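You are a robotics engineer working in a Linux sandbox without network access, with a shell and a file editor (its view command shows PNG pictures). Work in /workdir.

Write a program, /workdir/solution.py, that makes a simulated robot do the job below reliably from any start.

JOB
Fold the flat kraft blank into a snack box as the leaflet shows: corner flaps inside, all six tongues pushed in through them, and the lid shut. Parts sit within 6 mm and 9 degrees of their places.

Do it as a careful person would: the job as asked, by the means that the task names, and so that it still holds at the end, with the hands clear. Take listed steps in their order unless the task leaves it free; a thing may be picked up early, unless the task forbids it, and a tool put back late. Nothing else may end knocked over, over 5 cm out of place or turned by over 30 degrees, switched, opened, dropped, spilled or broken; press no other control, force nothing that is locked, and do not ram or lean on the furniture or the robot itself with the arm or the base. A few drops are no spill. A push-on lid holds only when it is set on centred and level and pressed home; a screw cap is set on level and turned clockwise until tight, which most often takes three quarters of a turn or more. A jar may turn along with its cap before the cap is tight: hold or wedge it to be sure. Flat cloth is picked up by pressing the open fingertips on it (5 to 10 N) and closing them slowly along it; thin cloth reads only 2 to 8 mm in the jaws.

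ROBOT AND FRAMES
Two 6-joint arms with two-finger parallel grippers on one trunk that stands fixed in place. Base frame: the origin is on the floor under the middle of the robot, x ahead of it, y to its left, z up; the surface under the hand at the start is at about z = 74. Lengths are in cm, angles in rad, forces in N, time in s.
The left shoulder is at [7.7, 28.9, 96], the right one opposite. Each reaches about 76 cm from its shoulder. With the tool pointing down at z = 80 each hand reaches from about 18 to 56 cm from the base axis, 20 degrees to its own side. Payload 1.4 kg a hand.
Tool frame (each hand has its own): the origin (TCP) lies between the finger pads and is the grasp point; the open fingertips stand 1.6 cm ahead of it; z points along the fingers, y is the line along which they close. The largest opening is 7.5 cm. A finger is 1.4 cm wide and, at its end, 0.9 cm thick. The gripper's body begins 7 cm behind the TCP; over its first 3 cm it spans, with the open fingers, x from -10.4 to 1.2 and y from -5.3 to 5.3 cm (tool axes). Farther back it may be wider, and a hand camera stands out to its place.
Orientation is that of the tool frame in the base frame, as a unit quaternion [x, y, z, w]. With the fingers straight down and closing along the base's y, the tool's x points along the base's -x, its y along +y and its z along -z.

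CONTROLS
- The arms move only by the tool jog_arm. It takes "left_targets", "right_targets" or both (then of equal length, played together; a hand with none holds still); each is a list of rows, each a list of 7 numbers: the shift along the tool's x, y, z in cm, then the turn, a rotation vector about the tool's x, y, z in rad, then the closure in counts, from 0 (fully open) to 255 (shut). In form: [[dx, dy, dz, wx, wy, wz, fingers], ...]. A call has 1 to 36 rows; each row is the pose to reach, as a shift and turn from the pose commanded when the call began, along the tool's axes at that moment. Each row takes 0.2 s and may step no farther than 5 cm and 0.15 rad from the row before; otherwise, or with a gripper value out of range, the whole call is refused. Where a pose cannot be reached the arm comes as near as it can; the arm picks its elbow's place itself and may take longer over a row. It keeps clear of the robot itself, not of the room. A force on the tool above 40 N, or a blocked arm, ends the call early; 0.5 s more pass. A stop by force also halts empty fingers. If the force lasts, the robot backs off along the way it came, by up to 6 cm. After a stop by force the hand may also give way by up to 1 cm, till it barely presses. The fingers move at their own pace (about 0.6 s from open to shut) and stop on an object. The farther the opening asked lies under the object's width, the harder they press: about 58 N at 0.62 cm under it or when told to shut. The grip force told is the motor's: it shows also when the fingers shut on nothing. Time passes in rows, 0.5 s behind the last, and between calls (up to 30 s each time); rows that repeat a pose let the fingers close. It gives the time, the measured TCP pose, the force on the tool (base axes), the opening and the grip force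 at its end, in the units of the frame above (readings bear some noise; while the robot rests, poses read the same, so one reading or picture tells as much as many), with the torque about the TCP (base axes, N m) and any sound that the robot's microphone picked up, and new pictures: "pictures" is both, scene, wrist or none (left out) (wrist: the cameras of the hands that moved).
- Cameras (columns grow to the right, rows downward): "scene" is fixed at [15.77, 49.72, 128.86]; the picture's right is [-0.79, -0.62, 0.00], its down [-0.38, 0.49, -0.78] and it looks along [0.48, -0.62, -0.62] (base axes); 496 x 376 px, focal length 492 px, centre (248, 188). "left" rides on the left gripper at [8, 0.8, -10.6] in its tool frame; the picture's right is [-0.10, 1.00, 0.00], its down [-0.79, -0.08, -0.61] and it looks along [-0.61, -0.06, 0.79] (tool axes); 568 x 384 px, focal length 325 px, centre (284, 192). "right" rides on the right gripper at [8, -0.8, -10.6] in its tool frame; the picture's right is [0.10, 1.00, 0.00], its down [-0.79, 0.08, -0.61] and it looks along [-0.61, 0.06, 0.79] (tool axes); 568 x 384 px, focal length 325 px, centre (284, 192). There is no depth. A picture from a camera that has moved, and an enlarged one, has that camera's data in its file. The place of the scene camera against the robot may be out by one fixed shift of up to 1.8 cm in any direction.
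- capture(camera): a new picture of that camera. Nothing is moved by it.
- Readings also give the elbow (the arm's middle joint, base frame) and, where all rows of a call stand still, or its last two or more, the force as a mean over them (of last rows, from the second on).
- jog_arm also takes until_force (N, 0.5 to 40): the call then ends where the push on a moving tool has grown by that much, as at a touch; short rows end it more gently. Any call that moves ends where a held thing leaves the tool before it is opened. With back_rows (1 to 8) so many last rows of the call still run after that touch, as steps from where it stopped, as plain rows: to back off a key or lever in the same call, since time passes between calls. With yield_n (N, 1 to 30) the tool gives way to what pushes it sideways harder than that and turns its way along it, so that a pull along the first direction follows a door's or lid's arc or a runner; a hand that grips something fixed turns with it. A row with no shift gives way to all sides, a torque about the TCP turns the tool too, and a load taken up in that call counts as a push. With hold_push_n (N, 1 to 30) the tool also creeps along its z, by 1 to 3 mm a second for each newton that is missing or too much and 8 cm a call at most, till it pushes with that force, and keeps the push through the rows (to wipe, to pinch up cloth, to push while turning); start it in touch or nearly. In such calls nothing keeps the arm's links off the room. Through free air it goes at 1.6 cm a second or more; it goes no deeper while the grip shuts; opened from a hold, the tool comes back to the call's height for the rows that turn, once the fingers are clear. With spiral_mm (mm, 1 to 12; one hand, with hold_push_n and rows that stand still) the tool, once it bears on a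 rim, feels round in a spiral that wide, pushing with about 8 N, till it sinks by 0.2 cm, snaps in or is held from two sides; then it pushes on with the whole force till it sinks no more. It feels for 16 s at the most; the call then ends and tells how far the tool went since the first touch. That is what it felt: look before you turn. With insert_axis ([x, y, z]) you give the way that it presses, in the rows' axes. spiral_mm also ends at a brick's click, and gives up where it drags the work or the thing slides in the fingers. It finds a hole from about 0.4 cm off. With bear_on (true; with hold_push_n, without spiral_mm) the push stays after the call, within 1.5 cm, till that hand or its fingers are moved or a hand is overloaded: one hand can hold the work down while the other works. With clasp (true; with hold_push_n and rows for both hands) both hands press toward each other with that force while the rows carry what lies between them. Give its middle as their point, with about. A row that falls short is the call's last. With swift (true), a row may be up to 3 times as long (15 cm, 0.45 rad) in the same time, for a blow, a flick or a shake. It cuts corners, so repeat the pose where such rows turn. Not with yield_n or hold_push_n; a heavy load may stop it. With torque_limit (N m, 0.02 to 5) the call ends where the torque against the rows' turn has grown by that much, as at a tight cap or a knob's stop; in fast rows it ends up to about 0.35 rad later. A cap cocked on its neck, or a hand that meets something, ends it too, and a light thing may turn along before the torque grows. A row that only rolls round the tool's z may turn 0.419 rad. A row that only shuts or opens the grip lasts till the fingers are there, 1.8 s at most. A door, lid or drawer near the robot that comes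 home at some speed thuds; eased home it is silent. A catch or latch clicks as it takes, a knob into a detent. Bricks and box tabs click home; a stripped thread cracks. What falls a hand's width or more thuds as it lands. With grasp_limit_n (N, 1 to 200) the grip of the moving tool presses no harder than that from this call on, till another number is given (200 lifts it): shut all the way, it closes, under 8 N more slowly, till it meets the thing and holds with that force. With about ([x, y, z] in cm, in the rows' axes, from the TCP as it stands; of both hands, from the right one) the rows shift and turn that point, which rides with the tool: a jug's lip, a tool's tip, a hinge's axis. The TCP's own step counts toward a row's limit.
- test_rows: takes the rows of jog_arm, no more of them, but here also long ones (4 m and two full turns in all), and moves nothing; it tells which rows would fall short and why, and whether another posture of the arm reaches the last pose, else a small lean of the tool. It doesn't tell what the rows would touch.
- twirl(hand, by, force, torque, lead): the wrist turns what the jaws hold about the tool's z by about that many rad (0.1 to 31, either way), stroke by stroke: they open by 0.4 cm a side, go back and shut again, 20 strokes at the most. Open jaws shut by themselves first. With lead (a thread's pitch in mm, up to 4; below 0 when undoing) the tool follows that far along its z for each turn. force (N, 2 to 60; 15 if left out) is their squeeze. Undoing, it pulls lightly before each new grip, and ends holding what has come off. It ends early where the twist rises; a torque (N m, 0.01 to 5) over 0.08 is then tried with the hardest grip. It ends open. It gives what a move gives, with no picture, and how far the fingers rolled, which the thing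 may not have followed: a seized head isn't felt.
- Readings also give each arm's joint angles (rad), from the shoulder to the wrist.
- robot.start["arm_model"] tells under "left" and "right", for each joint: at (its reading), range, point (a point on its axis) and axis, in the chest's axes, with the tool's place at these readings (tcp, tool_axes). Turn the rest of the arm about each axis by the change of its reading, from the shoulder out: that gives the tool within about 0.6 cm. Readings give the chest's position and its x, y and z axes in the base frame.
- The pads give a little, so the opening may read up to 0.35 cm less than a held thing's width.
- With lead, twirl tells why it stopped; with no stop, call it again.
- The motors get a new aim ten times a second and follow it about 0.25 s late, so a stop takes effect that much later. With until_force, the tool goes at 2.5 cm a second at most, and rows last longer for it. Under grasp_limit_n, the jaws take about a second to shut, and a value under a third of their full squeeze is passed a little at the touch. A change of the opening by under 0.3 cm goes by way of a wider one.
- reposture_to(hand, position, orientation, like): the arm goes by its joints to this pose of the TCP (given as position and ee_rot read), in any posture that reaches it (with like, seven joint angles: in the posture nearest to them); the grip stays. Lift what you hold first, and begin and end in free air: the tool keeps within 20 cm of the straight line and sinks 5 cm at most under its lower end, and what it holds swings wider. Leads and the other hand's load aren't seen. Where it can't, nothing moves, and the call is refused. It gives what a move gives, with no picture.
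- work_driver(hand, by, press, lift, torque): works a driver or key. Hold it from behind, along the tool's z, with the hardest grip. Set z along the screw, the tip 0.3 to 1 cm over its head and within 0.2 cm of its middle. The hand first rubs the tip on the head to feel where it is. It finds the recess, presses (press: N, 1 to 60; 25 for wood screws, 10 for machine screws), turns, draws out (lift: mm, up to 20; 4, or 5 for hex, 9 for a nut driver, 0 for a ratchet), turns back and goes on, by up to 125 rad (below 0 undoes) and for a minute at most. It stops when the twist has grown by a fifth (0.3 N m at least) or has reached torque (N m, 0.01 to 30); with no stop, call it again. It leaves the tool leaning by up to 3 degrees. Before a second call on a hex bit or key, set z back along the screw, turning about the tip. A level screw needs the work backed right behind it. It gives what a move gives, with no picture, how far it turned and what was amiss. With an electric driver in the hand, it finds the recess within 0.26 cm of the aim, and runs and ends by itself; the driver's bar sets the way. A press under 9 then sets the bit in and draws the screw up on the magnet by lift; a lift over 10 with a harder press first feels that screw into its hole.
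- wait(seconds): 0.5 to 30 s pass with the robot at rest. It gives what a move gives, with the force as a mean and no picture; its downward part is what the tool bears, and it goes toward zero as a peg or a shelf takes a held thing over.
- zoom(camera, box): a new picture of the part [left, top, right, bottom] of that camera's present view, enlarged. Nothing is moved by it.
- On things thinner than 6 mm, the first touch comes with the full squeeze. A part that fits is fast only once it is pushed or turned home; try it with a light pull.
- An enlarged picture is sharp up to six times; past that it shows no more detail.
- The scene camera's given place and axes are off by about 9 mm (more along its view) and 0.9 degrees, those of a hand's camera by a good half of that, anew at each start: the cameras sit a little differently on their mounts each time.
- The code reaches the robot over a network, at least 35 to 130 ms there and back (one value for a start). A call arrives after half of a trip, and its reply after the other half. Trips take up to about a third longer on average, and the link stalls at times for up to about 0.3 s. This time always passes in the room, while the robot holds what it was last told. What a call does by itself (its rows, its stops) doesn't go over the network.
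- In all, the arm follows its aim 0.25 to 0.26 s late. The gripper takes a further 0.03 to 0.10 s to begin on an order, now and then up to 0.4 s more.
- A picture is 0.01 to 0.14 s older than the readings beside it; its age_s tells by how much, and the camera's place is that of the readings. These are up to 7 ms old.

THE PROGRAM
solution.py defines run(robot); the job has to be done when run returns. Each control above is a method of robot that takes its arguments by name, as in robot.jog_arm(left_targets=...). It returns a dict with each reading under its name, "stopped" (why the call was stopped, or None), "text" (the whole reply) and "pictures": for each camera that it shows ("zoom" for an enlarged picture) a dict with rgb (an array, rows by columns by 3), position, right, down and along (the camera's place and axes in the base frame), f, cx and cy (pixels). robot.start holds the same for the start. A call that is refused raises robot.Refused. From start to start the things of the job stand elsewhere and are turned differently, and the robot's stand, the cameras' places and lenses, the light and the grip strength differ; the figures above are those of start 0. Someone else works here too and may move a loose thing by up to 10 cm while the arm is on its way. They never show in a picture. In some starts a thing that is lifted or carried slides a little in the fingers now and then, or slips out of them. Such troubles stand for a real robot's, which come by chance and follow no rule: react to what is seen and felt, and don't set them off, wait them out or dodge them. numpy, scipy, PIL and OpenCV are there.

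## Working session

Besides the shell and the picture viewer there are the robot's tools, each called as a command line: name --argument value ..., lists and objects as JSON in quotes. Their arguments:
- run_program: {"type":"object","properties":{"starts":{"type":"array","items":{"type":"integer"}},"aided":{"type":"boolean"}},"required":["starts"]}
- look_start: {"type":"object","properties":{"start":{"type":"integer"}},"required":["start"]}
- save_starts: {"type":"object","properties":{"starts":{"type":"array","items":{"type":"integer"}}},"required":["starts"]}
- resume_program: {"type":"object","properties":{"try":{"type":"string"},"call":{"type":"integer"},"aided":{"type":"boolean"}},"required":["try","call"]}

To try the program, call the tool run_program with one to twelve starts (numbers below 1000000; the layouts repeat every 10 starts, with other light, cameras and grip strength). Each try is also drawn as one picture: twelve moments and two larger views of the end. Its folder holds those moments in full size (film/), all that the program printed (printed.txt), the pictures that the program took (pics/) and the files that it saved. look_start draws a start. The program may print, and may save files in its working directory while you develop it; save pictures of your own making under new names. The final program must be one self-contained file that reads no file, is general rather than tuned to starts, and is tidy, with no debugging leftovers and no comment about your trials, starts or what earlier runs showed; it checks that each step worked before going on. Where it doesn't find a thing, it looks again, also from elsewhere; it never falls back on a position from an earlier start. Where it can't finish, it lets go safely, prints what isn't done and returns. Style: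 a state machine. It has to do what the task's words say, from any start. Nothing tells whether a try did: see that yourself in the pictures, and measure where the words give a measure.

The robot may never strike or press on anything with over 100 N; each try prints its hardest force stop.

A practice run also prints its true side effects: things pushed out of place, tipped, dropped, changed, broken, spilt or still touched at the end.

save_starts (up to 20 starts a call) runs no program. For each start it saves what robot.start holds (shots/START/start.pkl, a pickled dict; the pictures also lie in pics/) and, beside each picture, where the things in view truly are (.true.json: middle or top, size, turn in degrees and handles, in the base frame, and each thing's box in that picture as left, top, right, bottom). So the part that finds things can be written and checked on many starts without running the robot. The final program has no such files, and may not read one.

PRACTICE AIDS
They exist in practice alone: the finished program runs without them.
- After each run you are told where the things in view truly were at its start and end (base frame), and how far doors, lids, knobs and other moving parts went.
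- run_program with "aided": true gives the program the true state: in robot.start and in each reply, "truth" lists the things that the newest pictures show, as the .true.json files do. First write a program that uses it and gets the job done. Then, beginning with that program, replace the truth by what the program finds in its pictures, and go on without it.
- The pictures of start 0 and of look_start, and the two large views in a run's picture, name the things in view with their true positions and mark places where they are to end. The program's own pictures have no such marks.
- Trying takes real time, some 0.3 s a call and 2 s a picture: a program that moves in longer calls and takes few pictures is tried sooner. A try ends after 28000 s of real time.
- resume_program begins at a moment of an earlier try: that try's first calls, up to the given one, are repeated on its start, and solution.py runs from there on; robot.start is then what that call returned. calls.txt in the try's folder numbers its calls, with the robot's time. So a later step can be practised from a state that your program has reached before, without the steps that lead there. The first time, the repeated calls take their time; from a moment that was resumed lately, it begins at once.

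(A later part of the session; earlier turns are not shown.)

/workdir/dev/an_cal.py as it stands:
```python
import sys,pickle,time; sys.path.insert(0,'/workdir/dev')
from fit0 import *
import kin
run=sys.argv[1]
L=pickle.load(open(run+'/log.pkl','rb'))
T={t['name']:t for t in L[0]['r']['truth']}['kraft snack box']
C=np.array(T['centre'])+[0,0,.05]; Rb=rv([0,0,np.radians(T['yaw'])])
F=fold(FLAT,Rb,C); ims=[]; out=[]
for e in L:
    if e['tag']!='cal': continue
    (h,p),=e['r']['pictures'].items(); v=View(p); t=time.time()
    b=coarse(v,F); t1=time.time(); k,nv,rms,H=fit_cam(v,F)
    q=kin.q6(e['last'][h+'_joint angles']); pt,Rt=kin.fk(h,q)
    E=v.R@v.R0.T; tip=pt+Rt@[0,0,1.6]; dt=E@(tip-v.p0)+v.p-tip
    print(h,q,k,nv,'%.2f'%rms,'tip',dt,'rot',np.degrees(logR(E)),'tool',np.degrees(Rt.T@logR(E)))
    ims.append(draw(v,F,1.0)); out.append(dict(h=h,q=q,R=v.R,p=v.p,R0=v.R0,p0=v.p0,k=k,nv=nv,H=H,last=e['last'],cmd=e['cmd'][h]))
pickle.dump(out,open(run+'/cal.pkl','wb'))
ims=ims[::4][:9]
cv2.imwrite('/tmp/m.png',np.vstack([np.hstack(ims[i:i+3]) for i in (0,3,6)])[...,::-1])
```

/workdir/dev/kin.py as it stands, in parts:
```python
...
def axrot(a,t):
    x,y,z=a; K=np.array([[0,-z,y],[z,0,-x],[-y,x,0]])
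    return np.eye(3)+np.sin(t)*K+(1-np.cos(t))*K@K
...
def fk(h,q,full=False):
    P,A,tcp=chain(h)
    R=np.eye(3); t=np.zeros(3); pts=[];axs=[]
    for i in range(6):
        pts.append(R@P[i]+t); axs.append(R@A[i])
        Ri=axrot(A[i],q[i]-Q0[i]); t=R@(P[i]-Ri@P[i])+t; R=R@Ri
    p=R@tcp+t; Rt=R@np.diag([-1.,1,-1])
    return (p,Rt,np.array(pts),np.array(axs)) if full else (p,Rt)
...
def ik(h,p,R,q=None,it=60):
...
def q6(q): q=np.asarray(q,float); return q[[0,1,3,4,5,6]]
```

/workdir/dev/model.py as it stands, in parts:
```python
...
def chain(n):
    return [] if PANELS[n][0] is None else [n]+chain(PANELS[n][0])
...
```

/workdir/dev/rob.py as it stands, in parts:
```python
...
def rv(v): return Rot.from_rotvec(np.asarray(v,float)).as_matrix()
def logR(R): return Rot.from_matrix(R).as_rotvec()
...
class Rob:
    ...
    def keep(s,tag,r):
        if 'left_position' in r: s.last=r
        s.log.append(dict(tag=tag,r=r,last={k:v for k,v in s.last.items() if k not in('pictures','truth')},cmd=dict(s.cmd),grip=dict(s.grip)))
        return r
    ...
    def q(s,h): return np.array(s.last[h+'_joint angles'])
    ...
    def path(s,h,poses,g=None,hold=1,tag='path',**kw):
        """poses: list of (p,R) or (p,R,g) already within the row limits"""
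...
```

View /tmp/m.png

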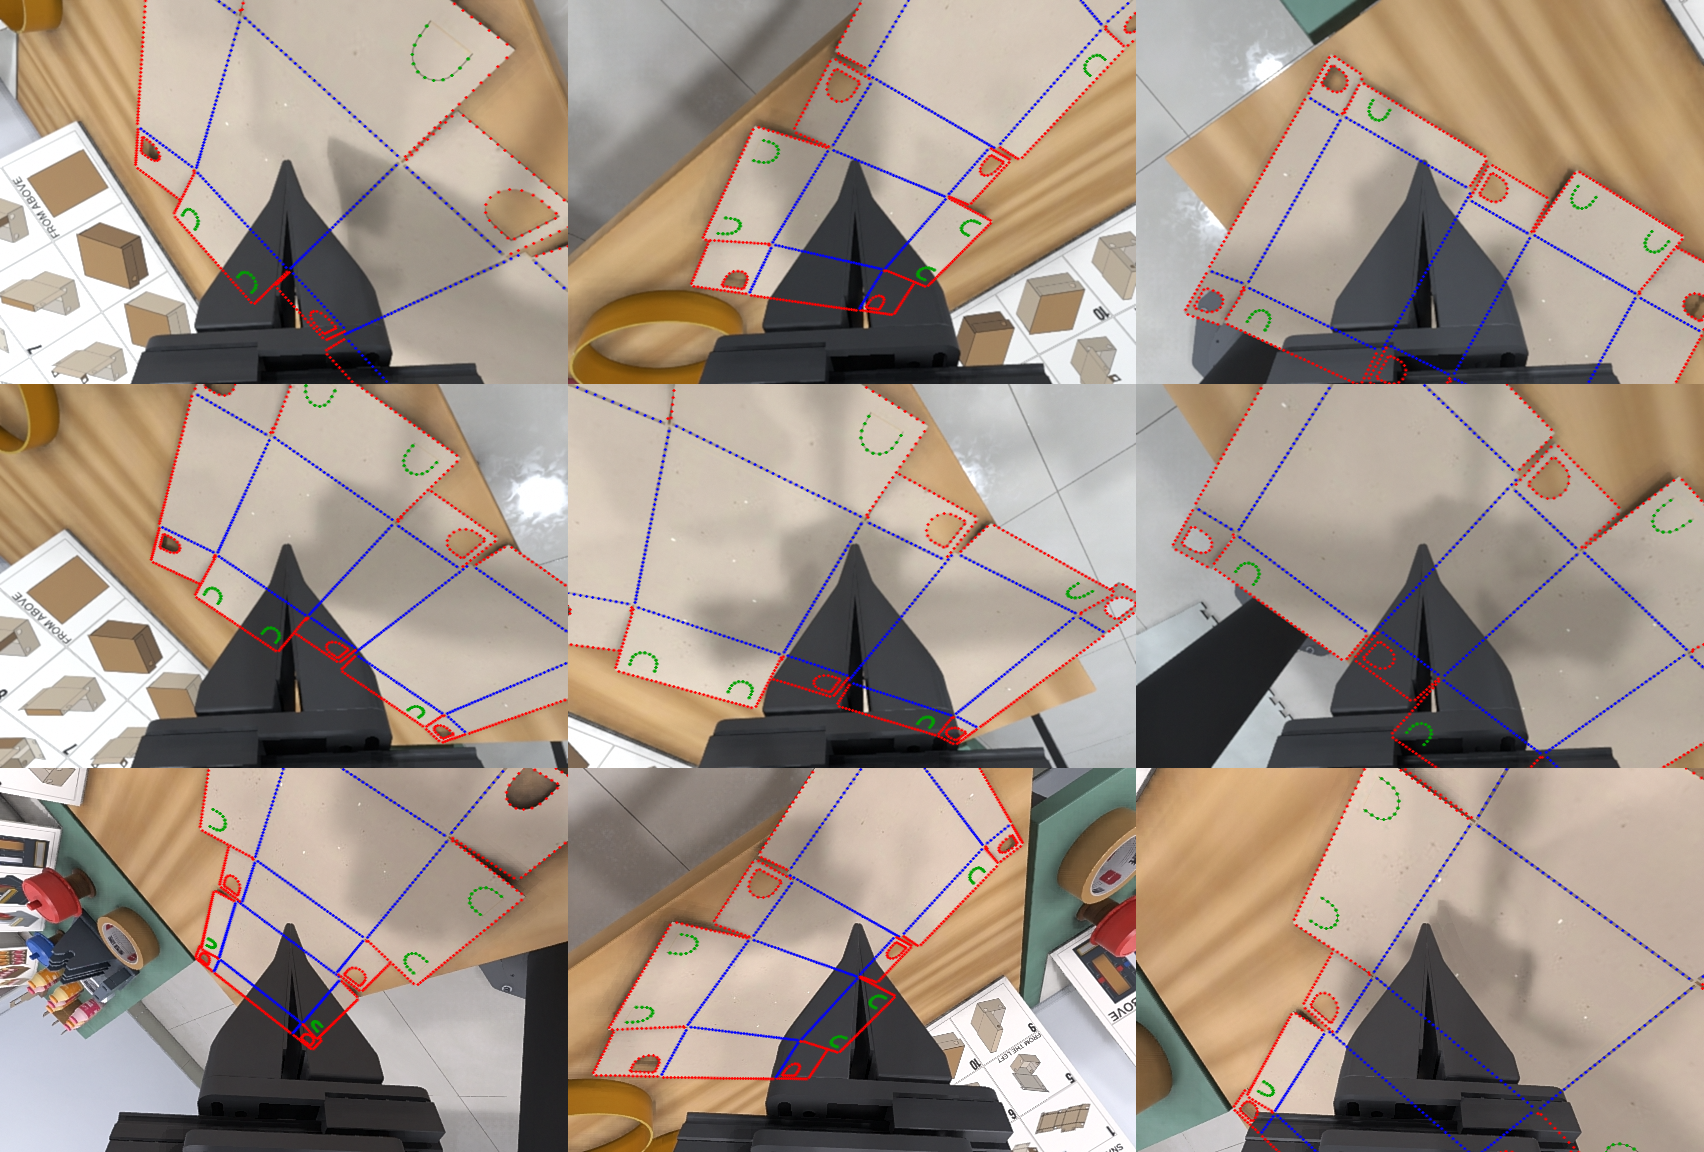

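```bash
cd /workdir && python3 dev/an_cal.py runs/007_start7 | awk '{print $1,$8,$9,$10,$11}' | tr '\n' ';'; cat > dev/an_err.py <<'EOF'
import sys,pickle; sys.path.insert(0,'/workdir/dev')
import numpy as np, kin
from rob import rv,logR
from scipy.optimize import least_squares
from scipy.spatial.transform import Rotation as Rot
def grav(h,q):
    p,R,P,A=kin.fk(h,q,True)
    M=[(1,(P[1]+P[2])/2,1.47),(2,(P[2]+P[3])/2,.98),(3,P[4],.47),(4,P[5],.4),(5,p+R@[-4,0,-9],.6)]
    return np.array([sum(np.cross(c-P[j],[0,0,-9.81*m])@A[j]/100 for k,c,m in M if k>=j) for j in range(6)])
for run in sys.argv[1:]:
  D=pickle.load(open(run+'/cal.pkl','rb'))
  for h in ('left','right'):
    d=[e for e in D if e['h']==h and e['k']>.6*e['nv']]
    for e in d:
        e['g']=grav(h,e['q'])
        e['pr']=np.array(e['last'][h+'_position']); e['Rr']=Rot.from_quat(e['last'][h+'_ee_rot']).as_matrix()
        e['qc']=kin.ik(h,*e['cmd'],e['q'])[0]
    dp=np.array([kin.fk(h,e['q'])[0]-e['pr'] for e in d]); dr=np.degrees([logR(kin.fk(h,e['q'])[1]@e['Rr'].T) for e in d])
    print(run,h,len(d),'fk vs reading',dp.mean(0),dp.std(0),dr.std(0))
    cm=np.array([np.r_[e['Rr'].T@(e['p0']-e['pr']),np.degrees(logR(e['Rr'].T@e['R0']))] for e in d]); print(' mount',cm.mean(0),cm.std(0))
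    pm,Rm=cm.mean(0)[:3],rv(np.radians(cm.mean(0)[3:]))
    for mode in ('off','off+base','off+base+grav','off+base+grav+lash','off+base+grav+lash+lag'):
        def res(x):
            out=[]
            for e in d:
                dq=x[:6].copy()
                if 'grav' in mode: dq+=x[18:24]*e['g']
                if 'lash' in mode: dq+=x[24:30]*np.tanh(e['g']/.03)
                if 'lag' in mode: dq+=x[30:36]*(e['q']-e['qc'])*100
                p,R=kin.fk(h,e['q']+dq)
                pc=p+R@(pm+x[6:9]); Rc=R@rv(x[9:12])@Rm
                if 'base' in mode:
                    c=np.array([50,0,74.]); Q=rv([0,0,x[15]]); pc=Q@(pc-c)+c+x[12:15]; Rc=Q@Rc
                tip=Rm.T@(np.array([0,0,1.6])-pm)
                out.append(np.r_[pc+Rc@tip-e['p']-e['R']@tip,20*logR(Rc@e['R'].T)])
            return np.r_[np.ravel(out),x*np.r_[[.5]*6,[.1]*3,[5]*3,[.5]*3,10,1,1,[1]*18]]
        s=least_squares(res,np.zeros(36)); r=s.fun[:-36].reshape(-1,6); x=s.x
        print(' ',mode,'rms',r.std(0),'\n     off',np.degrees(x[:6]),'mount',x[6:9],np.degrees(x[9:12]),'base',x[12:15],np.degrees(x[15]).round(2),'\n     grav',np.degrees(x[18:24]),'lash',np.degrees(x[24:30]),'lag',x[30:]*100)
    print(np.array([e['g'] for e in d]).mean(0),np.array([e['g'] for e in d]).std(0))
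EOF
python3 dev/an_err.py runs/007_start2 runs/007_start7
```

```text
left 1.58] 394 462 0.12;left 481 527 0.09 tip;left 510 527 0.12 tip;left 468 486 0.11 tip;left -0.29] 617 656 0.11;left -1.46] 428 462 0.14;left -0.54] 572 610 0.10;left -0.15] 572 610 0.10;left -1.57] 530 559 0.09;left -0.53] 550 599 0.11;left -0.5 ] 591 620;left 685 726 0.12 tip;left -0.22] 530 582 0.11;left 563 622 0.12 tip;left 515 568 0.12 tip;left -1.69] 412 443 0.09;left 569 595 0.10 tip;left -1.53] 549 591 0.13;left ] 635 669 0.13;left -1.35] 559 624 0.11;left -0.77] 447 518 0.10;left -0.99] 721 745 0.11;right -0.05] 676 728 0.09;right ] 546 566 0.10;right 779 859 0.10 tip;right 489 529 0.10 tip;right 629 689 0.09 tip;right -0.64] 537 617 0.09;right 443 523 0.11 tip;right 546 565 0.12 tip;right -0.77] 570 680 0.10;right -0.14] 535 556 0.09;right 790 869 0.10 tip;right -0.13] 354 474 0.10;right 541 595 0.09 tip;right ] 719 741 0.10;right -1.27] 507 528 0.11;right -1.14] 410 471 0.11;right 486 507 0.11 tip;right ] 690 777 0.13;right -0.02] 533 606 0.08;right -0.85] 623 699 0.08;right 676 767 0.09 tip;right -0.03] 674 734 0.09;runs/007_start2 left 22 fk vs reading [-0.   -0.01  0.  ] [0.02 0.03 0.02] [0.06 0.07 0.07]
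 mount [  7.96   0.76 -10.71 -28.44 -31.35  91.82] [0.03 0.04 0.02 0.07 0.11 0.06]
  off rms [0.07 0.1  0.1  0.04 0.05 0.06] 
     off [-0.08 -0.16  0.63 -0.22  1.2   3.06] mount [ 0.09 -0.13  0.04] [-0.07  0.55  0.01] base [0. 0. 0.] 0.0 
     grav [0. 0. 0. 0. 0. 0.] lash [0. 0. 0. 0. 0. 0.] lag [0. 0. 0. 0. 0. 0.]
  off+base rms [0.07 0.09 0.1  0.04 0.04 0.06] 
     off [-0.06 -0.1   0.82 -0.43  1.22  3.16] mount [ 0.09 -0.13  0.05] [-0.04  0.53  0.01] base [ 0.03 -0.    0.14] -0.1 
     grav [0. 0. 0. 0. 0. 0.] lash [0. 0. 0. 0. 0. 0.] lag [0. 0. 0. 0. 0. 0.]
  off+base+grav rms [0.06 0.09 0.09 0.04 0.03 0.07] 
     off [-0.06 -1.92  1.79 -0.19  1.24  3.15] mount [ 0.07 -0.13  0.11] [-0.05  0.55  0.01] base [ 0.08 -0.04 -0.12] -0.08 
     grav [ 0.    0.12 -0.19  0.38  0.13  0.93] lash [0. 0. 0. 0. 0. 0.] lag [0. 0. 0. 0. 0. 0.]
  off+base+grav+lash rms [0.05 0.09 0.09 0.04 0.03 0.06] 
     off [-0.06 -1.53  1.44 -0.23  1.21  3.13] mount [ 0.08 -0.13  0.1 ] [-0.07  0.6   0.01] base [ 0.08 -0.04 -0.12] -0.06 
     grav [-0.    0.12 -0.18  0.38 -0.32  0.02] lash [-0.   -0.38  0.36  0.01  0.16  0.06] lag [0. 0. 0. 0. 0. 0.]
  off+base+grav+lash+lag rms [0.04 0.08 0.08 0.04 0.03 0.06] 
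     off [-0.07 -1.31  1.44 -0.2   1.19  3.08] mount [ 0.08 -0.14  0.09] [-0.07  0.59  0.01] base [ 0.09 -0.06 -0.11] -0.03 
     grav [ 0.    0.1  -0.17  0.35 -0.18  0.04] lash [ 0.   -0.33  0.36 -0.07  0.15  0.08] lag [ 0.31  0.09  0.1   0.02 -0.19 -0.08]
[ 0.   11.1   4.97  0.48 -0.04 -0.  ] [0.   1.01 0.3  0.35 0.21 0.01]
runs/007_start2 right 22 fk vs reading [-0.01  0.01  0.01] [0.03 0.04 0.04] [0.06 0.05 0.06]
 mount [  7.95  -0.79 -10.64 -30.54 -27.72  81.18] [0.07 0.05 0.03 0.1  0.06 0.03]
  off rms [0.32 0.31 0.24 0.04 0.05 0.07] 
     off [-0.42 -1.42  4.35 -4.42 -1.81  3.72] mount [ 0.4  -0.17 -1.08] [-0.12  0.22  0.08] base [0. 0. 0.] 0.0 
     grav [0. 0. 0. 0. 0. 0.] lash [0. 0. 0. 0. 0. 0.] lag [0. 0. 0. 0. 0. 0.]
  off+base rms [0.12 0.13 0.18 0.04 0.04 0.05] 
     off [-0.54  0.49 -0.16 -2.25 -1.96  3.42] mount [ 0.2  -0.16 -0.44] [0.02 0.35 0.07] base [-1.19 -0.76  0.14] -0.26 
     grav [0. 0. 0. 0. 0. 0.] lash [0. 0. 0. 0. 0. 0.] lag [0. 0. 0. 0. 0. 0.]
  off+base+grav rms [0.11 0.12 0.17 0.05 0.03 0.05] 
     off [-0.51 -1.67  0.97 -2.09 -1.91  3.51] mount [ 0.2  -0.17 -0.43] [0.01 0.33 0.08] base [-1.11 -0.72 -0.21] -0.2 
     grav [-0.    0.14 -0.21  0.48 -0.28  3.01] lash [0. 0. 0. 0. 0. 0.] lag [0. 0. 0. 0. 0. 0.]
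  off+base+grav+lash rms [0.11 0.12 0.17 0.05 0.04 0.05] 
     off [-0.51 -1.34  0.79 -2.5  -1.91  3.52] mount [ 0.2  -0.17 -0.43] [0.01 0.33 0.08] base [-1.1  -0.72 -0.21] -0.2 
     grav [-0.    0.14 -0.21  0.46 -0.29  0.1 ] lash [-0.   -0.34  0.2   0.43 -0.    0.22] lag [0. 0. 0. 0. 0. 0.]
  off+base+grav+lash+lag rms [0.11 0.12 0.16 0.04 0.04 0.05] 
     off [-0.51 -1.61  0.48 -2.59 -1.91  3.55] mount [ 0.21 -0.17 -0.43] [0.01 0.32 0.08] base [-1.1  -0.71 -0.2 ] -0.21 
     grav [-0.    0.16 -0.13  0.53 -0.52  0.13] lash [ 0.   -0.4   0.12  0.52  0.01  0.31] lag [-0.07 -0.32 -0.12 -0.18  0.1  -0.26]
[ 0.   11.79  5.23  0.62  0.01 -0.  ] [0.   0.96 0.25 0.29 0.21 0.01]
runs/007_start7 left 22 fk vs reading [-0.01 -0.   -0.  ] [0.02 0.03 0.02] [0.06 0.03 0.06]
 mount [  7.98   0.77 -10.69 -28.47 -31.4   91.69] [0.03 0.02 0.02 0.05 0.07 0.05]
  off rms [0.23 0.22 0.1  0.06 0.07 0.04] 
     off [-0.86  2.23 -3.62  4.6   0.43 -3.33] mount [-0.08  0.06  0.32] [-0.73  0.04  0.02] base [0. 0. 0.] 0.0 
     grav [0. 0. 0. 0. 0. 0.] lash [0. 0. 0. 0. 0. 0.] lag [0. 0. 0. 0. 0. 0.]
  off+base rms [0.09 0.07 0.06 0.03 0.05 0.05] 
     off [-0.74  0.62 -0.41  3.33  0.52 -3.03] mount [-0.04 -0.    0.2 ] [-0.68 -0.16  0.03] base [ 0.81 -0.52 -0.04] -0.2 
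     grav [0. 0. 0. 0. 0. 0.] lash [0. 0. 0. 0. 0. 0.] lag [0. 0. 0. 0. 0. 0.]
  off+base+grav rms [0.07 0.08 0.06 0.04 0.04 0.04] 
     off [-0.74  0.57 -1.07  3.39  0.54 -3.04] mount [-0.05 -0.    0.3 ] [-0.58 -0.06  0.03] base [ 0.76 -0.49  0.01] -0.2 
     grav [-0.    0.01  0.08  0.61  0.48  1.76] lash [0. 0. 0. 0. 0. 0.] lag [0. 0. 0. 0. 0. 0.]
  off+base+grav+lash rms [0.07 0.07 0.06 0.04 0.03 0.04] 
     off [-0.74  0.48 -0.72  3.38  0.54 -3.02] mount [-0.04 -0.    0.3 ] [-0.59 -0.07  0.03] base [ 0.76 -0.49  0.02] -0.2 
     grav [ 0.    0.01  0.04  0.51  0.21 -0.01] lash [-0.    0.12 -0.18  0.05  0.06  0.22] lag [0. 0. 0. 0. 0. 0.]
  off+base+grav+lash+lag rms [0.07 0.07 0.05 0.04 0.03 0.03] 
     off [-0.75  0.8  -0.74  3.44  0.53 -3.04] mount [-0.06  0.    0.28] [-0.61 -0.08  0.03] base [ 0.73 -0.47  0.02] -0.2 
     grav [ 0.   -0.02  0.02  0.45  0.2  -0.01] lash [ 0.    0.2  -0.18  0.06  0.1   0.13] lag [ 0.59  0.12 -0.02 -0.08 -0.13  0.1 ]
[ 0.   10.49  4.68  0.2  -0.   -0.  ] [0.   1.21 0.29 0.33 0.22 0.01]
runs/007_start7 right 22 fk vs reading [-0.    0.    0.01] [0.03 0.03 0.03] [0.05 0.06 0.07]
 mount [  7.98  -0.75 -10.63 -30.55 -27.71  81.03] [0.04 0.04 0.02 0.05 0.06 0.06]
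  off rms [0.08 0.11 0.09 0.07 0.08 0.06] 
     off [-0.55 -0.01  0.54 -0.23 -0.4   1.45] mount [-0.21  0.32  1.05] [ 1.11  0.08 -0.07] base [0. 0. 0.] 0.0 
     grav [0. 0. 0. 0. 0. 0.] lash [0. 0. 0. 0. 0. 0.] lag [0. 0. 0. 0. 0. 0.]
  off+base rms [0.08 0.09 0.08 0.05 0.05 0.06] 
     off [-0.39  0.1   0.79 -0.56 -0.27  1.96] mount [-0.21  0.31  1.06] [ 0.96  0.09 -0.07] base [ 0.08 -0.01  0.18] 0.43 
     grav [0. 0. 0. 0. 0. 0.] lash [0. 0. 0. 0. 0. 0.] lag [0. 0. 0. 0. 0. 0.]
  off+base+grav rms [0.06 0.09 0.07 0.04 0.04 0.06] 
     off [-0.41 -0.91  0.52 -0.26 -0.29  1.88] mount [-0.22  0.32  1.11] [ 0.98  0.12 -0.07] base [ 0.08 -0.01 -0.04] 0.38 
     grav [0.   0.07 0.01 0.66 0.12 2.97] lash [0. 0. 0. 0. 0. 0.] lag [0. 0. 0. 0. 0. 0.]
  off+base+grav+lash rms [0.07 0.08 0.07 0.04 0.04 0.06] 
     off [-0.41 -0.68  0.47 -0.27 -0.26  1.9 ] mount [-0.22  0.32  1.11] [ 0.95  0.09 -0.07] base [ 0.08 -0.01 -0.03] 0.39 
     grav [-0.    0.07 -0.01  0.58 -0.01 -0.06] lash [-0.   -0.17  0.12  0.1   0.02  0.29] lag [0. 0. 0. 0. 0. 0.]
  off+base+grav+lash+lag rms [0.06 0.08 0.07 0.05 0.04 0.06] 
     off [-0.41 -0.65  0.41 -0.27 -0.25  1.9 ] mount [-0.22  0.32  1.08] [ 0.93  0.09 -0.07] base [ 0.08 -0.01 -0.03] 0.39 
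     grav [ 0.    0.06  0.01  0.52  0.04 -0.07] lash [ 0.   -0.16  0.1   0.1   0.04  0.22] lag [ 0.29 -0.1  -0.05 -0.1  -0.18 -0.03]
[ 0.   10.06  4.74  0.32  0.01 -0.  ] [0.   1.53 0.32 0.27 0.24 0.01]
```

```bash
cd /workdir && python3 - <<'EOF'
import pickle,numpy as np,cv2,sys
sys.path.insert(0,'dev')
from rob import rv,Rot
import kin
L=pickle.load(open('runs/006_start2/log.pkl','rb'))
x=np.array([0.59,1.01,-1.19,0.94*.02,0.45*.02,0.89*.02])
Z=[e for e in L if 'zoom' in e['r'].get('pictures',{})]
def rect(es,o,u,v,ur,vr,S):
    us=np.arange(ur[0],ur[1],1/S); vs=np.arange(vr[0],vr[1],1/S)
    V,U=np.meshgrid(vs,us,indexing='ij'); out=np.zeros(U.shape+(3,),np.uint8)
    for e in es:
        p=e['r']['pictures']['zoom']
        R2=rv(x[3:])@np.array([p['right'],p['down'],p['along']]); p2=p['position']+x[:3]
        pt,Rt=kin.fk('left',kin.q6(e['last']['left_joint angles'])+np.radians([-0.08,-0.16,0.63,-0.22,1.2,3.06]))
        P=pt+(np.array(o)+U[...,None]*np.array(u)+V[...,None]*np.array(v))@Rt.T
        d=(P-p2)@R2.T
        uu=p['cx']+p['f']*d[...,0]/d[...,2]-.5; vv=p['cy']+p['f']*d[...,1]/d[...,2]-.5
        im=cv2.remap(p['rgb'],uu.astype('f4'),vv.astype('f4'),cv2.INTER_CUBIC)
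        m=(uu>0)&(uu<495)&(vv>0)&(vv<375); out[m]=im[m]
    for i in np.arange(np.ceil(ur[0]),ur[1]):
        k=int(round((i-ur[0])*S)); out[::4,k]=(255,0,0); cv2.putText(out,str(int(i)),(k-5,12),0,.4,(0,0,255))
    for i in np.arange(np.ceil(vr[0]),vr[1]):
        k=int(round((i-vr[0])*S)); out[k,::4]=(255,0,0); cv2.putText(out,str(int(i)),(1,k+4),0,.4,(0,0,255))
    return out
A=rect(Z[6:8],[0,0,0],[1,0,0],[0,0,1],(-12,11),(-24,3),45)
B=rect(Z[2:4],[-1,0,0],[0,1,0],[0,0,1],(-9,9),(-24,3),45)
cv2.imwrite('/tmp/m.png',np.hstack([A,B])[...,::-1])
EOF
```

```text
(no output)
```

View /tmp/m.png

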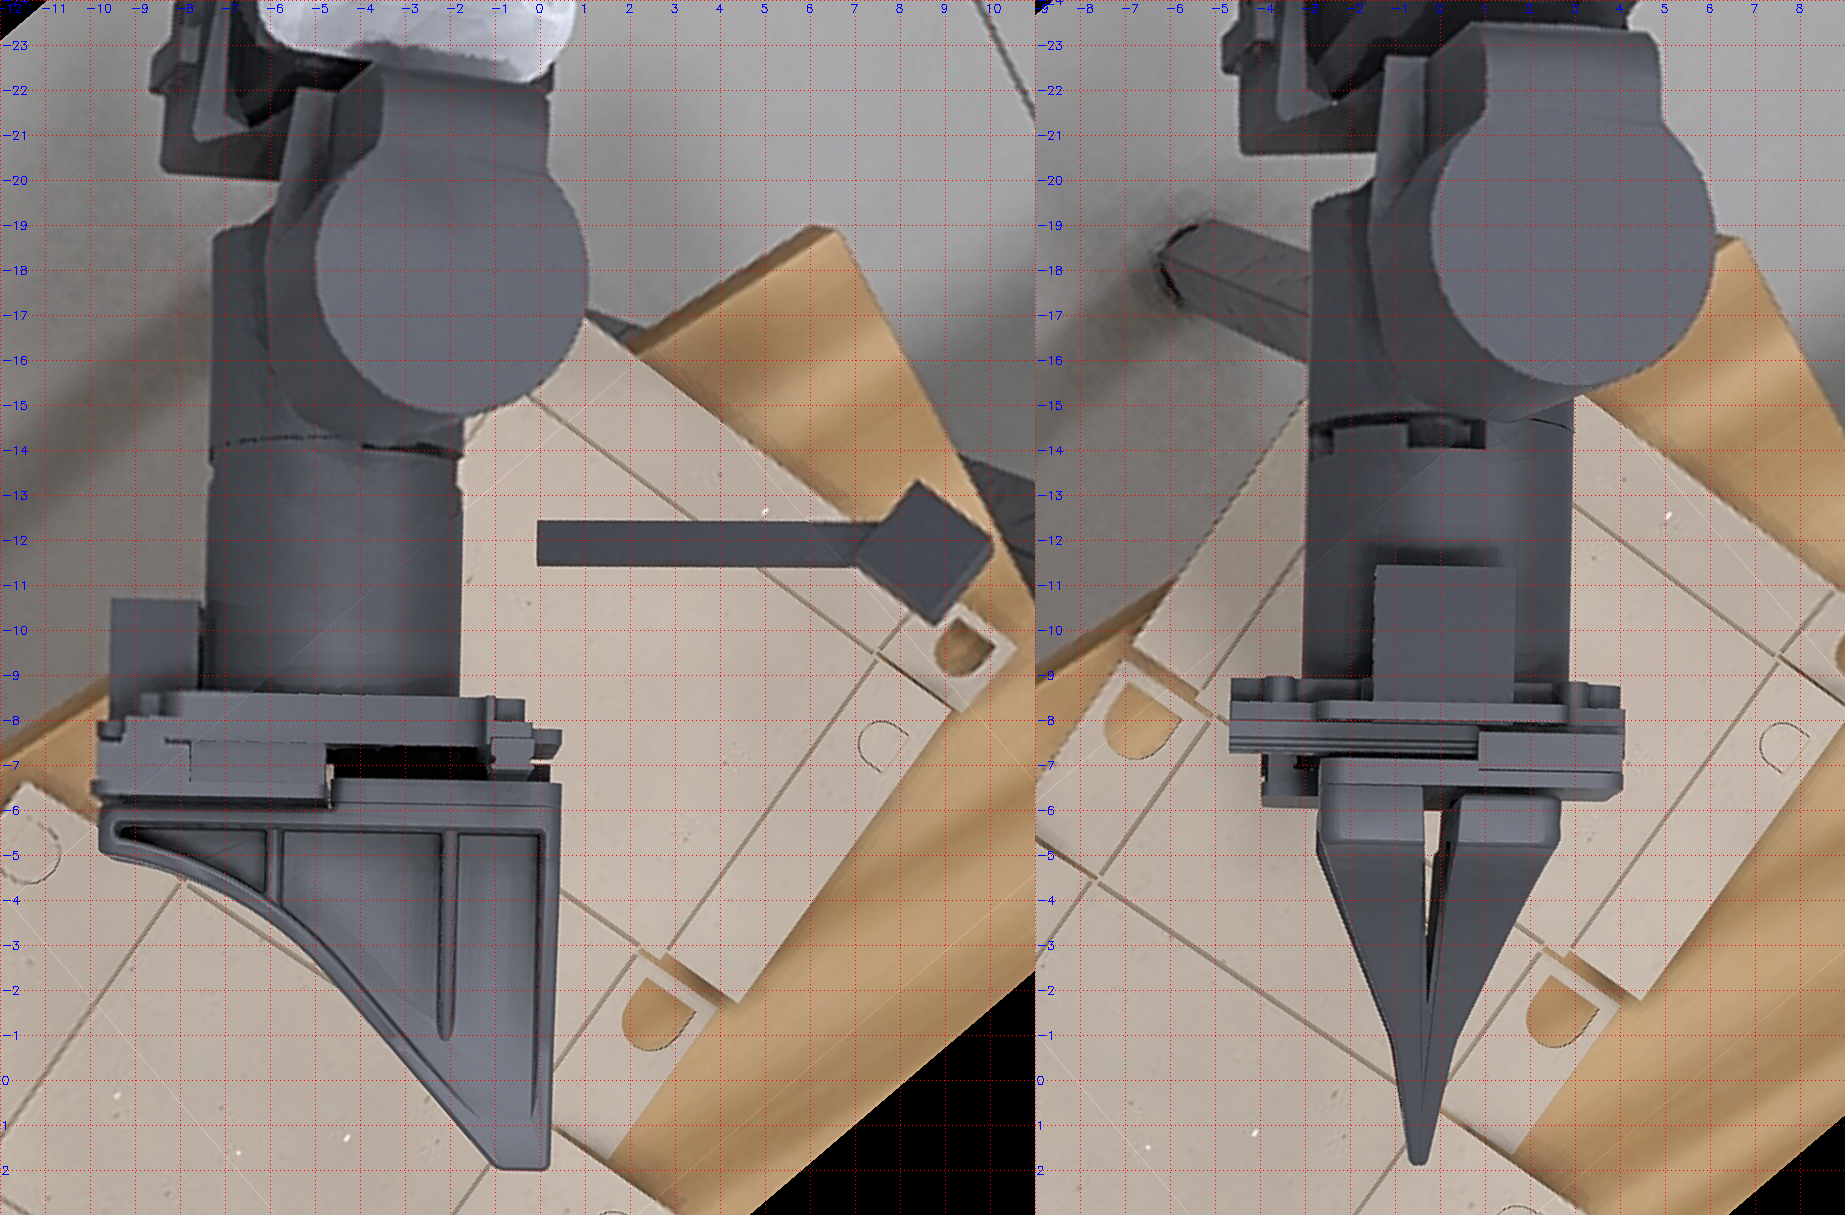

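```bash
cd /workdir && cat > dev/an_tip.py <<'EOF'
import sys,pickle; sys.path.insert(0,'/workdir/dev')
import numpy as np, kin
from rob import rv,logR
from scipy.optimize import least_squares
from scipy.spatial.transform import Rotation as Rot
from an_err import grav
out={}
for run in ['runs/007_start2','runs/007_start7']:
  D=pickle.load(open(run+'/cal.pkl','rb'))
  for h in ('left','right'):
    d=[e for e in D if e['h']==h and e['k']>.6*e['nv']]
    P0,A0,tcp=kin.chain(h)
    cm=np.array([np.r_[(Rr:=Rot.from_quat(e['last'][h+'_ee_rot']).as_matrix()).T@(e['p0']-np.array(e['last'][h+'_position'])),np.degrees(logR(Rr.T@e['R0']))] for e in d])
    pm,Rm=cm.mean(0)[:3],rv(np.radians(cm.mean(0)[3:]))
    for mode in ('basic','baserot','links','scale'):
        def fkx(q,x):
            R=np.eye(3); t=np.zeros(3); P=P0.copy(); tc=tcp.copy()
            if mode in('links',): 
                for j in range(1,6):
                    dl=x[18+3*(j-1):21+3*(j-1)]; P[j:]+=dl; tc+=dl
            for i in range(6):
                Ri=kin.axrot(A0[i],q[i]-kin.Q0[i]); t=R@(P[i]-Ri@P[i])+t; R=R@Ri
            return R@tc+t,R@np.diag([-1.,1,-1])
        def res(x):
            o=[]
            for e in d:
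                p,R=fkx(e['q']+x[:6]+np.radians([0,.08,-.05,.5,.3,0])*grav(h,e['q'])*np.array([1,1,1,1,1,1])-np.radians([0,.88,-.25,0,0,0]),x)
                pc=p+R@(pm+x[6:9]); Rc=R@rv(x[9:12])@Rm
                c=np.array([50,0,74.]); Q=rv(x[15:18]*([0,0,1] if mode=='basic' else 1)); pc=Q@(pc-c)+c+x[12:15]; Rc=Q@Rc
                tip=Rm.T@(np.array([0,0,1.6])-pm)
                ep=e['p']
                if mode=='scale': ep=ep+e['R'][:,2]*x[18]*(74-ep[2])/e['R'][2,2]
                o.append(np.r_[pc+Rc@tip-ep-e['R']@tip,20*logR(Rc@e['R'].T)])
            return np.r_[np.ravel(o),x*np.r_[[.5]*6,[.1]*3,[5]*3,[.1]*3,2,2,5,[.3]*15]]
        s=least_squares(res,np.zeros(33)); r=s.fun[:-33].reshape(-1,6); x=s.x
        print(run,h,mode,'rms',r.std(0),'\n     off',np.degrees(x[:6]),'mount',x[6:9],np.degrees(x[9:12]),'base',x[12:15],np.degrees(x[15:18]).round(2),x[18:] if mode=='links' else x[18].round(4))
EOF
sed -i 's/^for run in sys.argv\[1:\]:/for run in (sys.argv[1:] if __name__=="__main__" else []):/' dev/an_err.py; time python3 dev/an_tip.py
```

```text
runs/007_start2 left basic rms [0.05 0.1  0.09 0.05 0.03 0.07] 
     off [-0.03 -0.39  0.75 -0.33  1.24  3.12] mount [ 0.07 -0.13  0.16] [-0.04  0.59  0.01] base [0.03 0.01 0.02] [ 0.    0.   -0.03] 0.0
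runs/007_start2 left baserot rms [0.04 0.06 0.04 0.03 0.04 0.04] 
     off [-0.18  0.17  0.73 -0.16  0.55  3.38] mount [ 0.08 -0.1   0.14] [ 0.01  0.51 -0.  ] base [0.36 0.03 0.45] [ 0.39 -1.01 -0.28] 0.0
runs/007_start2 left links rms [0.04 0.06 0.04 0.03 0.04 0.04] 
     off [-0.24  0.08  0.82 -0.24  0.54  3.36] mount [ 0.07 -0.1   0.07] [-0.    0.51 -0.  ] base [ 0.49 -0.02  0.4 ] [ 0.43 -0.95 -0.32] [-0.04 -0.02  0.04 -0.   -0.02 -0.06 -0.06 -0.02 -0.02 -0.01 -0.02 -0.06 -0.01  0.02 -0.01]
runs/007_start2 left scale rms [0.04 0.06 0.04 0.03 0.04 0.04] 
     off [-0.18  0.17  0.73 -0.16  0.55  3.38] mount [ 0.08 -0.1   0.13] [ 0.01  0.51 -0.  ] base [0.36 0.03 0.45] [ 0.39 -1.01 -0.28] -0.0004
runs/007_start2 right basic rms [0.11 0.12 0.17 0.05 0.04 0.05] 
     off [-0.64  0.45 -0.55 -2.24 -1.95  3.44] mount [ 0.17 -0.17 -0.28] [0.03 0.42 0.08] base [-1.36 -0.77  0.16] [ 0.    0.   -0.16] 0.0
runs/007_start2 right baserot rms [0.1  0.09 0.05 0.03 0.03 0.04] 
     off [-0.71  1.06 -0.72 -2.08 -2.61  3.98] mount [ 0.17 -0.22 -0.34] [-0.05  0.42  0.1 ] base [-1.   -0.83  0.62] [-0.42 -1.12  0.15] 0.0
runs/007_start2 right links rms [0.09 0.06 0.05 0.03 0.03 0.04] 
     off [-0.87  1.   -1.06 -1.92 -2.6   3.82] mount [ 0.17 -0.24 -0.42] [-0.02  0.44  0.1 ] base [-0.76 -0.68  0.2 ] [-0.49 -0.9   0.16] [-0.1   0.04  0.02  0.    0.04 -0.2  -0.14  0.04 -0.04  0.03  0.04  0.16  0.03  0.05  0.05]
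runs/007_start2 right scale rms [0.09 0.08 0.05 0.03 0.03 0.04] 
     off [-0.72  1.12 -0.72 -2.14 -2.64  3.98] mount [ 0.37 -0.24 -0.59] [-0.05  0.42  0.1 ] base [-1.   -0.84  0.67] [-0.44 -1.14  0.16] -0.0115
runs/007_start7 left basic rms [0.07 0.06 0.05 0.03 0.05 0.05] 
     off [-0.64 -0.11 -0.18  3.72  0.55 -3.01] mount [-0.04 -0.01  0.19] [-0.6  -0.1   0.03] base [ 1.   -0.55 -0.47] [ 0.    0.   -0.13] 0.0
runs/007_start7 left baserot rms [0.07 0.06 0.04 0.03 0.04 0.04] 
     off [-0.66  0.07 -0.25  3.78  0.27 -2.94] mount [-0.02  0.01  0.19] [-0.58 -0.14  0.03] base [ 1.1  -0.52 -0.33] [ 0.17 -0.34 -0.23] 0.0
runs/007_start7 left links rms [0.06 0.06 0.04 0.03 0.04 0.04] 
     off [-0.68  0.05 -0.34  3.76  0.35 -2.97] mount [-0.02  0.01  0.06] [-0.58 -0.12  0.03] base [ 1.27 -0.66 -0.48] [ 0.19 -0.2  -0.2 ] [-0.02  0.   -0.05  0.    0.   -0.14 -0.15  0.   -0.03 -0.02  0.    0.06 -0.02 -0.03 -0.01]
runs/007_start7 left scale rms [0.07 0.06 0.04 0.03 0.04 0.04] 
     off [-0.67  0.08 -0.28  3.81  0.27 -2.94] mount [0.01 0.02 0.15] [-0.58 -0.14  0.03] base [ 1.1  -0.52 -0.34] [ 0.17 -0.35 -0.23] -0.0025
runs/007_start7 right basic rms [0.07 0.09 0.07 0.05 0.05 0.06] 
     off [-0.23 -0.3   0.76 -0.27 -0.28  1.94] mount [-0.23  0.32  1.1 ] [ 0.98  0.15 -0.07] base [ 0.21 -0.11 -0.08] [0.   0.   0.25] 0.0
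runs/007_start7 right baserot rms [0.06 0.07 0.03 0.03 0.04 0.05] 
     off [-0.24 -0.08  0.63  0.05 -0.8   2.19] mount [-0.23  0.23  1.04] [ 0.83  0.11 -0.04] base [ 0.48 -0.13  0.08] [-0.34 -0.76  0.46] 0.0
runs/007_start7 right links rms [0.05 0.06 0.03 0.03 0.04 0.05] 
     off [-0.26 -0.13  0.55  0.11 -0.75  2.18] mount [-0.24  0.22  0.83] [ 0.83  0.13 -0.04] base [ 0.68 -0.   -0.12] [-0.34 -0.68  0.48] [-0.06  0.01 -0.01 -0.    0.01 -0.02 -0.14  0.01 -0.03 -0.03  0.01  0.01 -0.03  0.03 -0.09]
runs/007_start7 right scale rms [0.06 0.07 0.03 0.03 0.04 0.05] 
     off [-0.24 -0.08  0.62  0.06 -0.8   2.19] mount [-0.24  0.23  1.05] [ 0.83  0.11 -0.04] base [ 0.48 -0.13  0.08] [-0.34 -0.76  0.46] 0.0005
real	3m22.928s
user	3m21.992s
sys	0m0.255s
```

```bash
cd /workdir && cat > /tmp/a.py <<'EOF'
import sys,pickle; sys.path.insert(0,'/workdir/dev')
import numpy as np, kin
from rob import rv,logR
from an_err import grav
for run in ['runs/007_start2','runs/007_start7']:
  L=pickle.load(open(run+'/log.pkl','rb'))
  for h in ('left','right'):
    E=[];S=[];G=[];DP=[];DV=[]; prev=None
    for e in L:
        if e['tag']!='path': continue
        q=kin.q6(e['last'][h+'_joint angles']); qc=kin.ik(h,*e['cmd'][h],q)[0]
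        if prev is not None and np.abs(qc-prev).max()>.01:
            E.append(q-qc); S.append(qc-prev); G.append(grav(h,q)); DP.append(np.array(e['last'][h+'_position'])-e['cmd'][h][0])
        prev=qc
    E,S,G,DP=map(np.array,(E,S,G,DP))
    print(run,h,'pos err mean',DP.mean(0),'std',DP.std(0))
    for j in range(6):
        m=np.abs(S[:,j])>.02
        A=np.c_[np.sign(S[m,j]),np.ones(m.sum()),G[m,j]-G[m,j].mean()]
        c=np.linalg.lstsq(A,E[m,j],rcond=None)[0]
        print('  j',j+1,m.sum(),'mrad: fric,bias,grav',c*1000,'res',((E[m,j]-A@c).std()*1000).round(2))
EOF
python3 /tmp/a.py
```

```text
runs/007_start2 left pos err mean [ 0.03  0.04 -0.06] std [0.12 0.12 0.35]
  j 1 23 mrad: fric,bias,grav [-2.   -0.64  0.  ] res 1.67
  j 2 59 mrad: fric,bias,grav [-5.5   0.15  0.04] res 6.34
  j 3 65 mrad: fric,bias,grav [ 0.26  1.38 11.59] res 12.07
  j 4 65 mrad: fric,bias,grav [-3.13 -2.32 -3.12] res 7.87
  j 5 23 mrad: fric,bias,grav [-3.81 -1.68 -1.85] res 2.33
  j 6 23 mrad: fric,bias,grav [-3.13 -1.24  2.26] res 2.2
runs/007_start2 right pos err mean [-0.04 -0.02 -0.08] std [0.12 0.11 0.41]
  j 1 23 mrad: fric,bias,grav [-1.02  0.3   0.  ] res 1.89
  j 2 59 mrad: fric,bias,grav [-6.33 -1.62  0.17] res 8.07
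  j 3 61 mrad: fric,bias,grav [ -2.9    4.1  -19.73] res 15.19
  j 4 61 mrad: fric,bias,grav [-5.73 -1.35  6.66] res 9.93
  j 5 23 mrad: fric,bias,grav [-2.21  0.51  6.99] res 1.97
  j 6 23 mrad: fric,bias,grav [  -4.19    1.33 -127.79] res 3.66
runs/007_start7 left pos err mean [ 0.03 -0.   -0.04] std [0.21 0.16 0.32]
  j 1 24 mrad: fric,bias,grav [-1.74 -0.15  0.  ] res 1.72
  j 2 59 mrad: fric,bias,grav [-6.2   0.73  0.38] res 3.81
  j 3 63 mrad: fric,bias,grav [-4.1  -0.37  2.3 ] res 7.83
  j 4 61 mrad: fric,bias,grav [-8.49 -1.1   6.09] res 8.96
  j 5 23 mrad: fric,bias,grav [-5.47 -0.03 -0.73] res 1.9
  j 6 24 mrad: fric,bias,grav [ -3.29  -0.55 -70.3 ] res 2.61
runs/007_start7 right pos err mean [-0.02  0.02 -0.06] std [0.09 0.09 0.3 ]
  j 1 23 mrad: fric,bias,grav [-3.03  1.01  0.  ] res 1.66
  j 2 56 mrad: fric,bias,grav [-6.22  1.47 -0.02] res 3.1
  j 3 61 mrad: fric,bias,grav [-3.04 -1.12 -1.94] res 6.25
  j 4 62 mrad: fric,bias,grav [-4.56  1.18 -1.12] res 4.57
  j 5 21 mrad: fric,bias,grav [-3.86 -0.15  0.56] res 2.18
  j 6 23 mrad: fric,bias,grav [ -3.46  -0.48 -92.55] res 1.93
```

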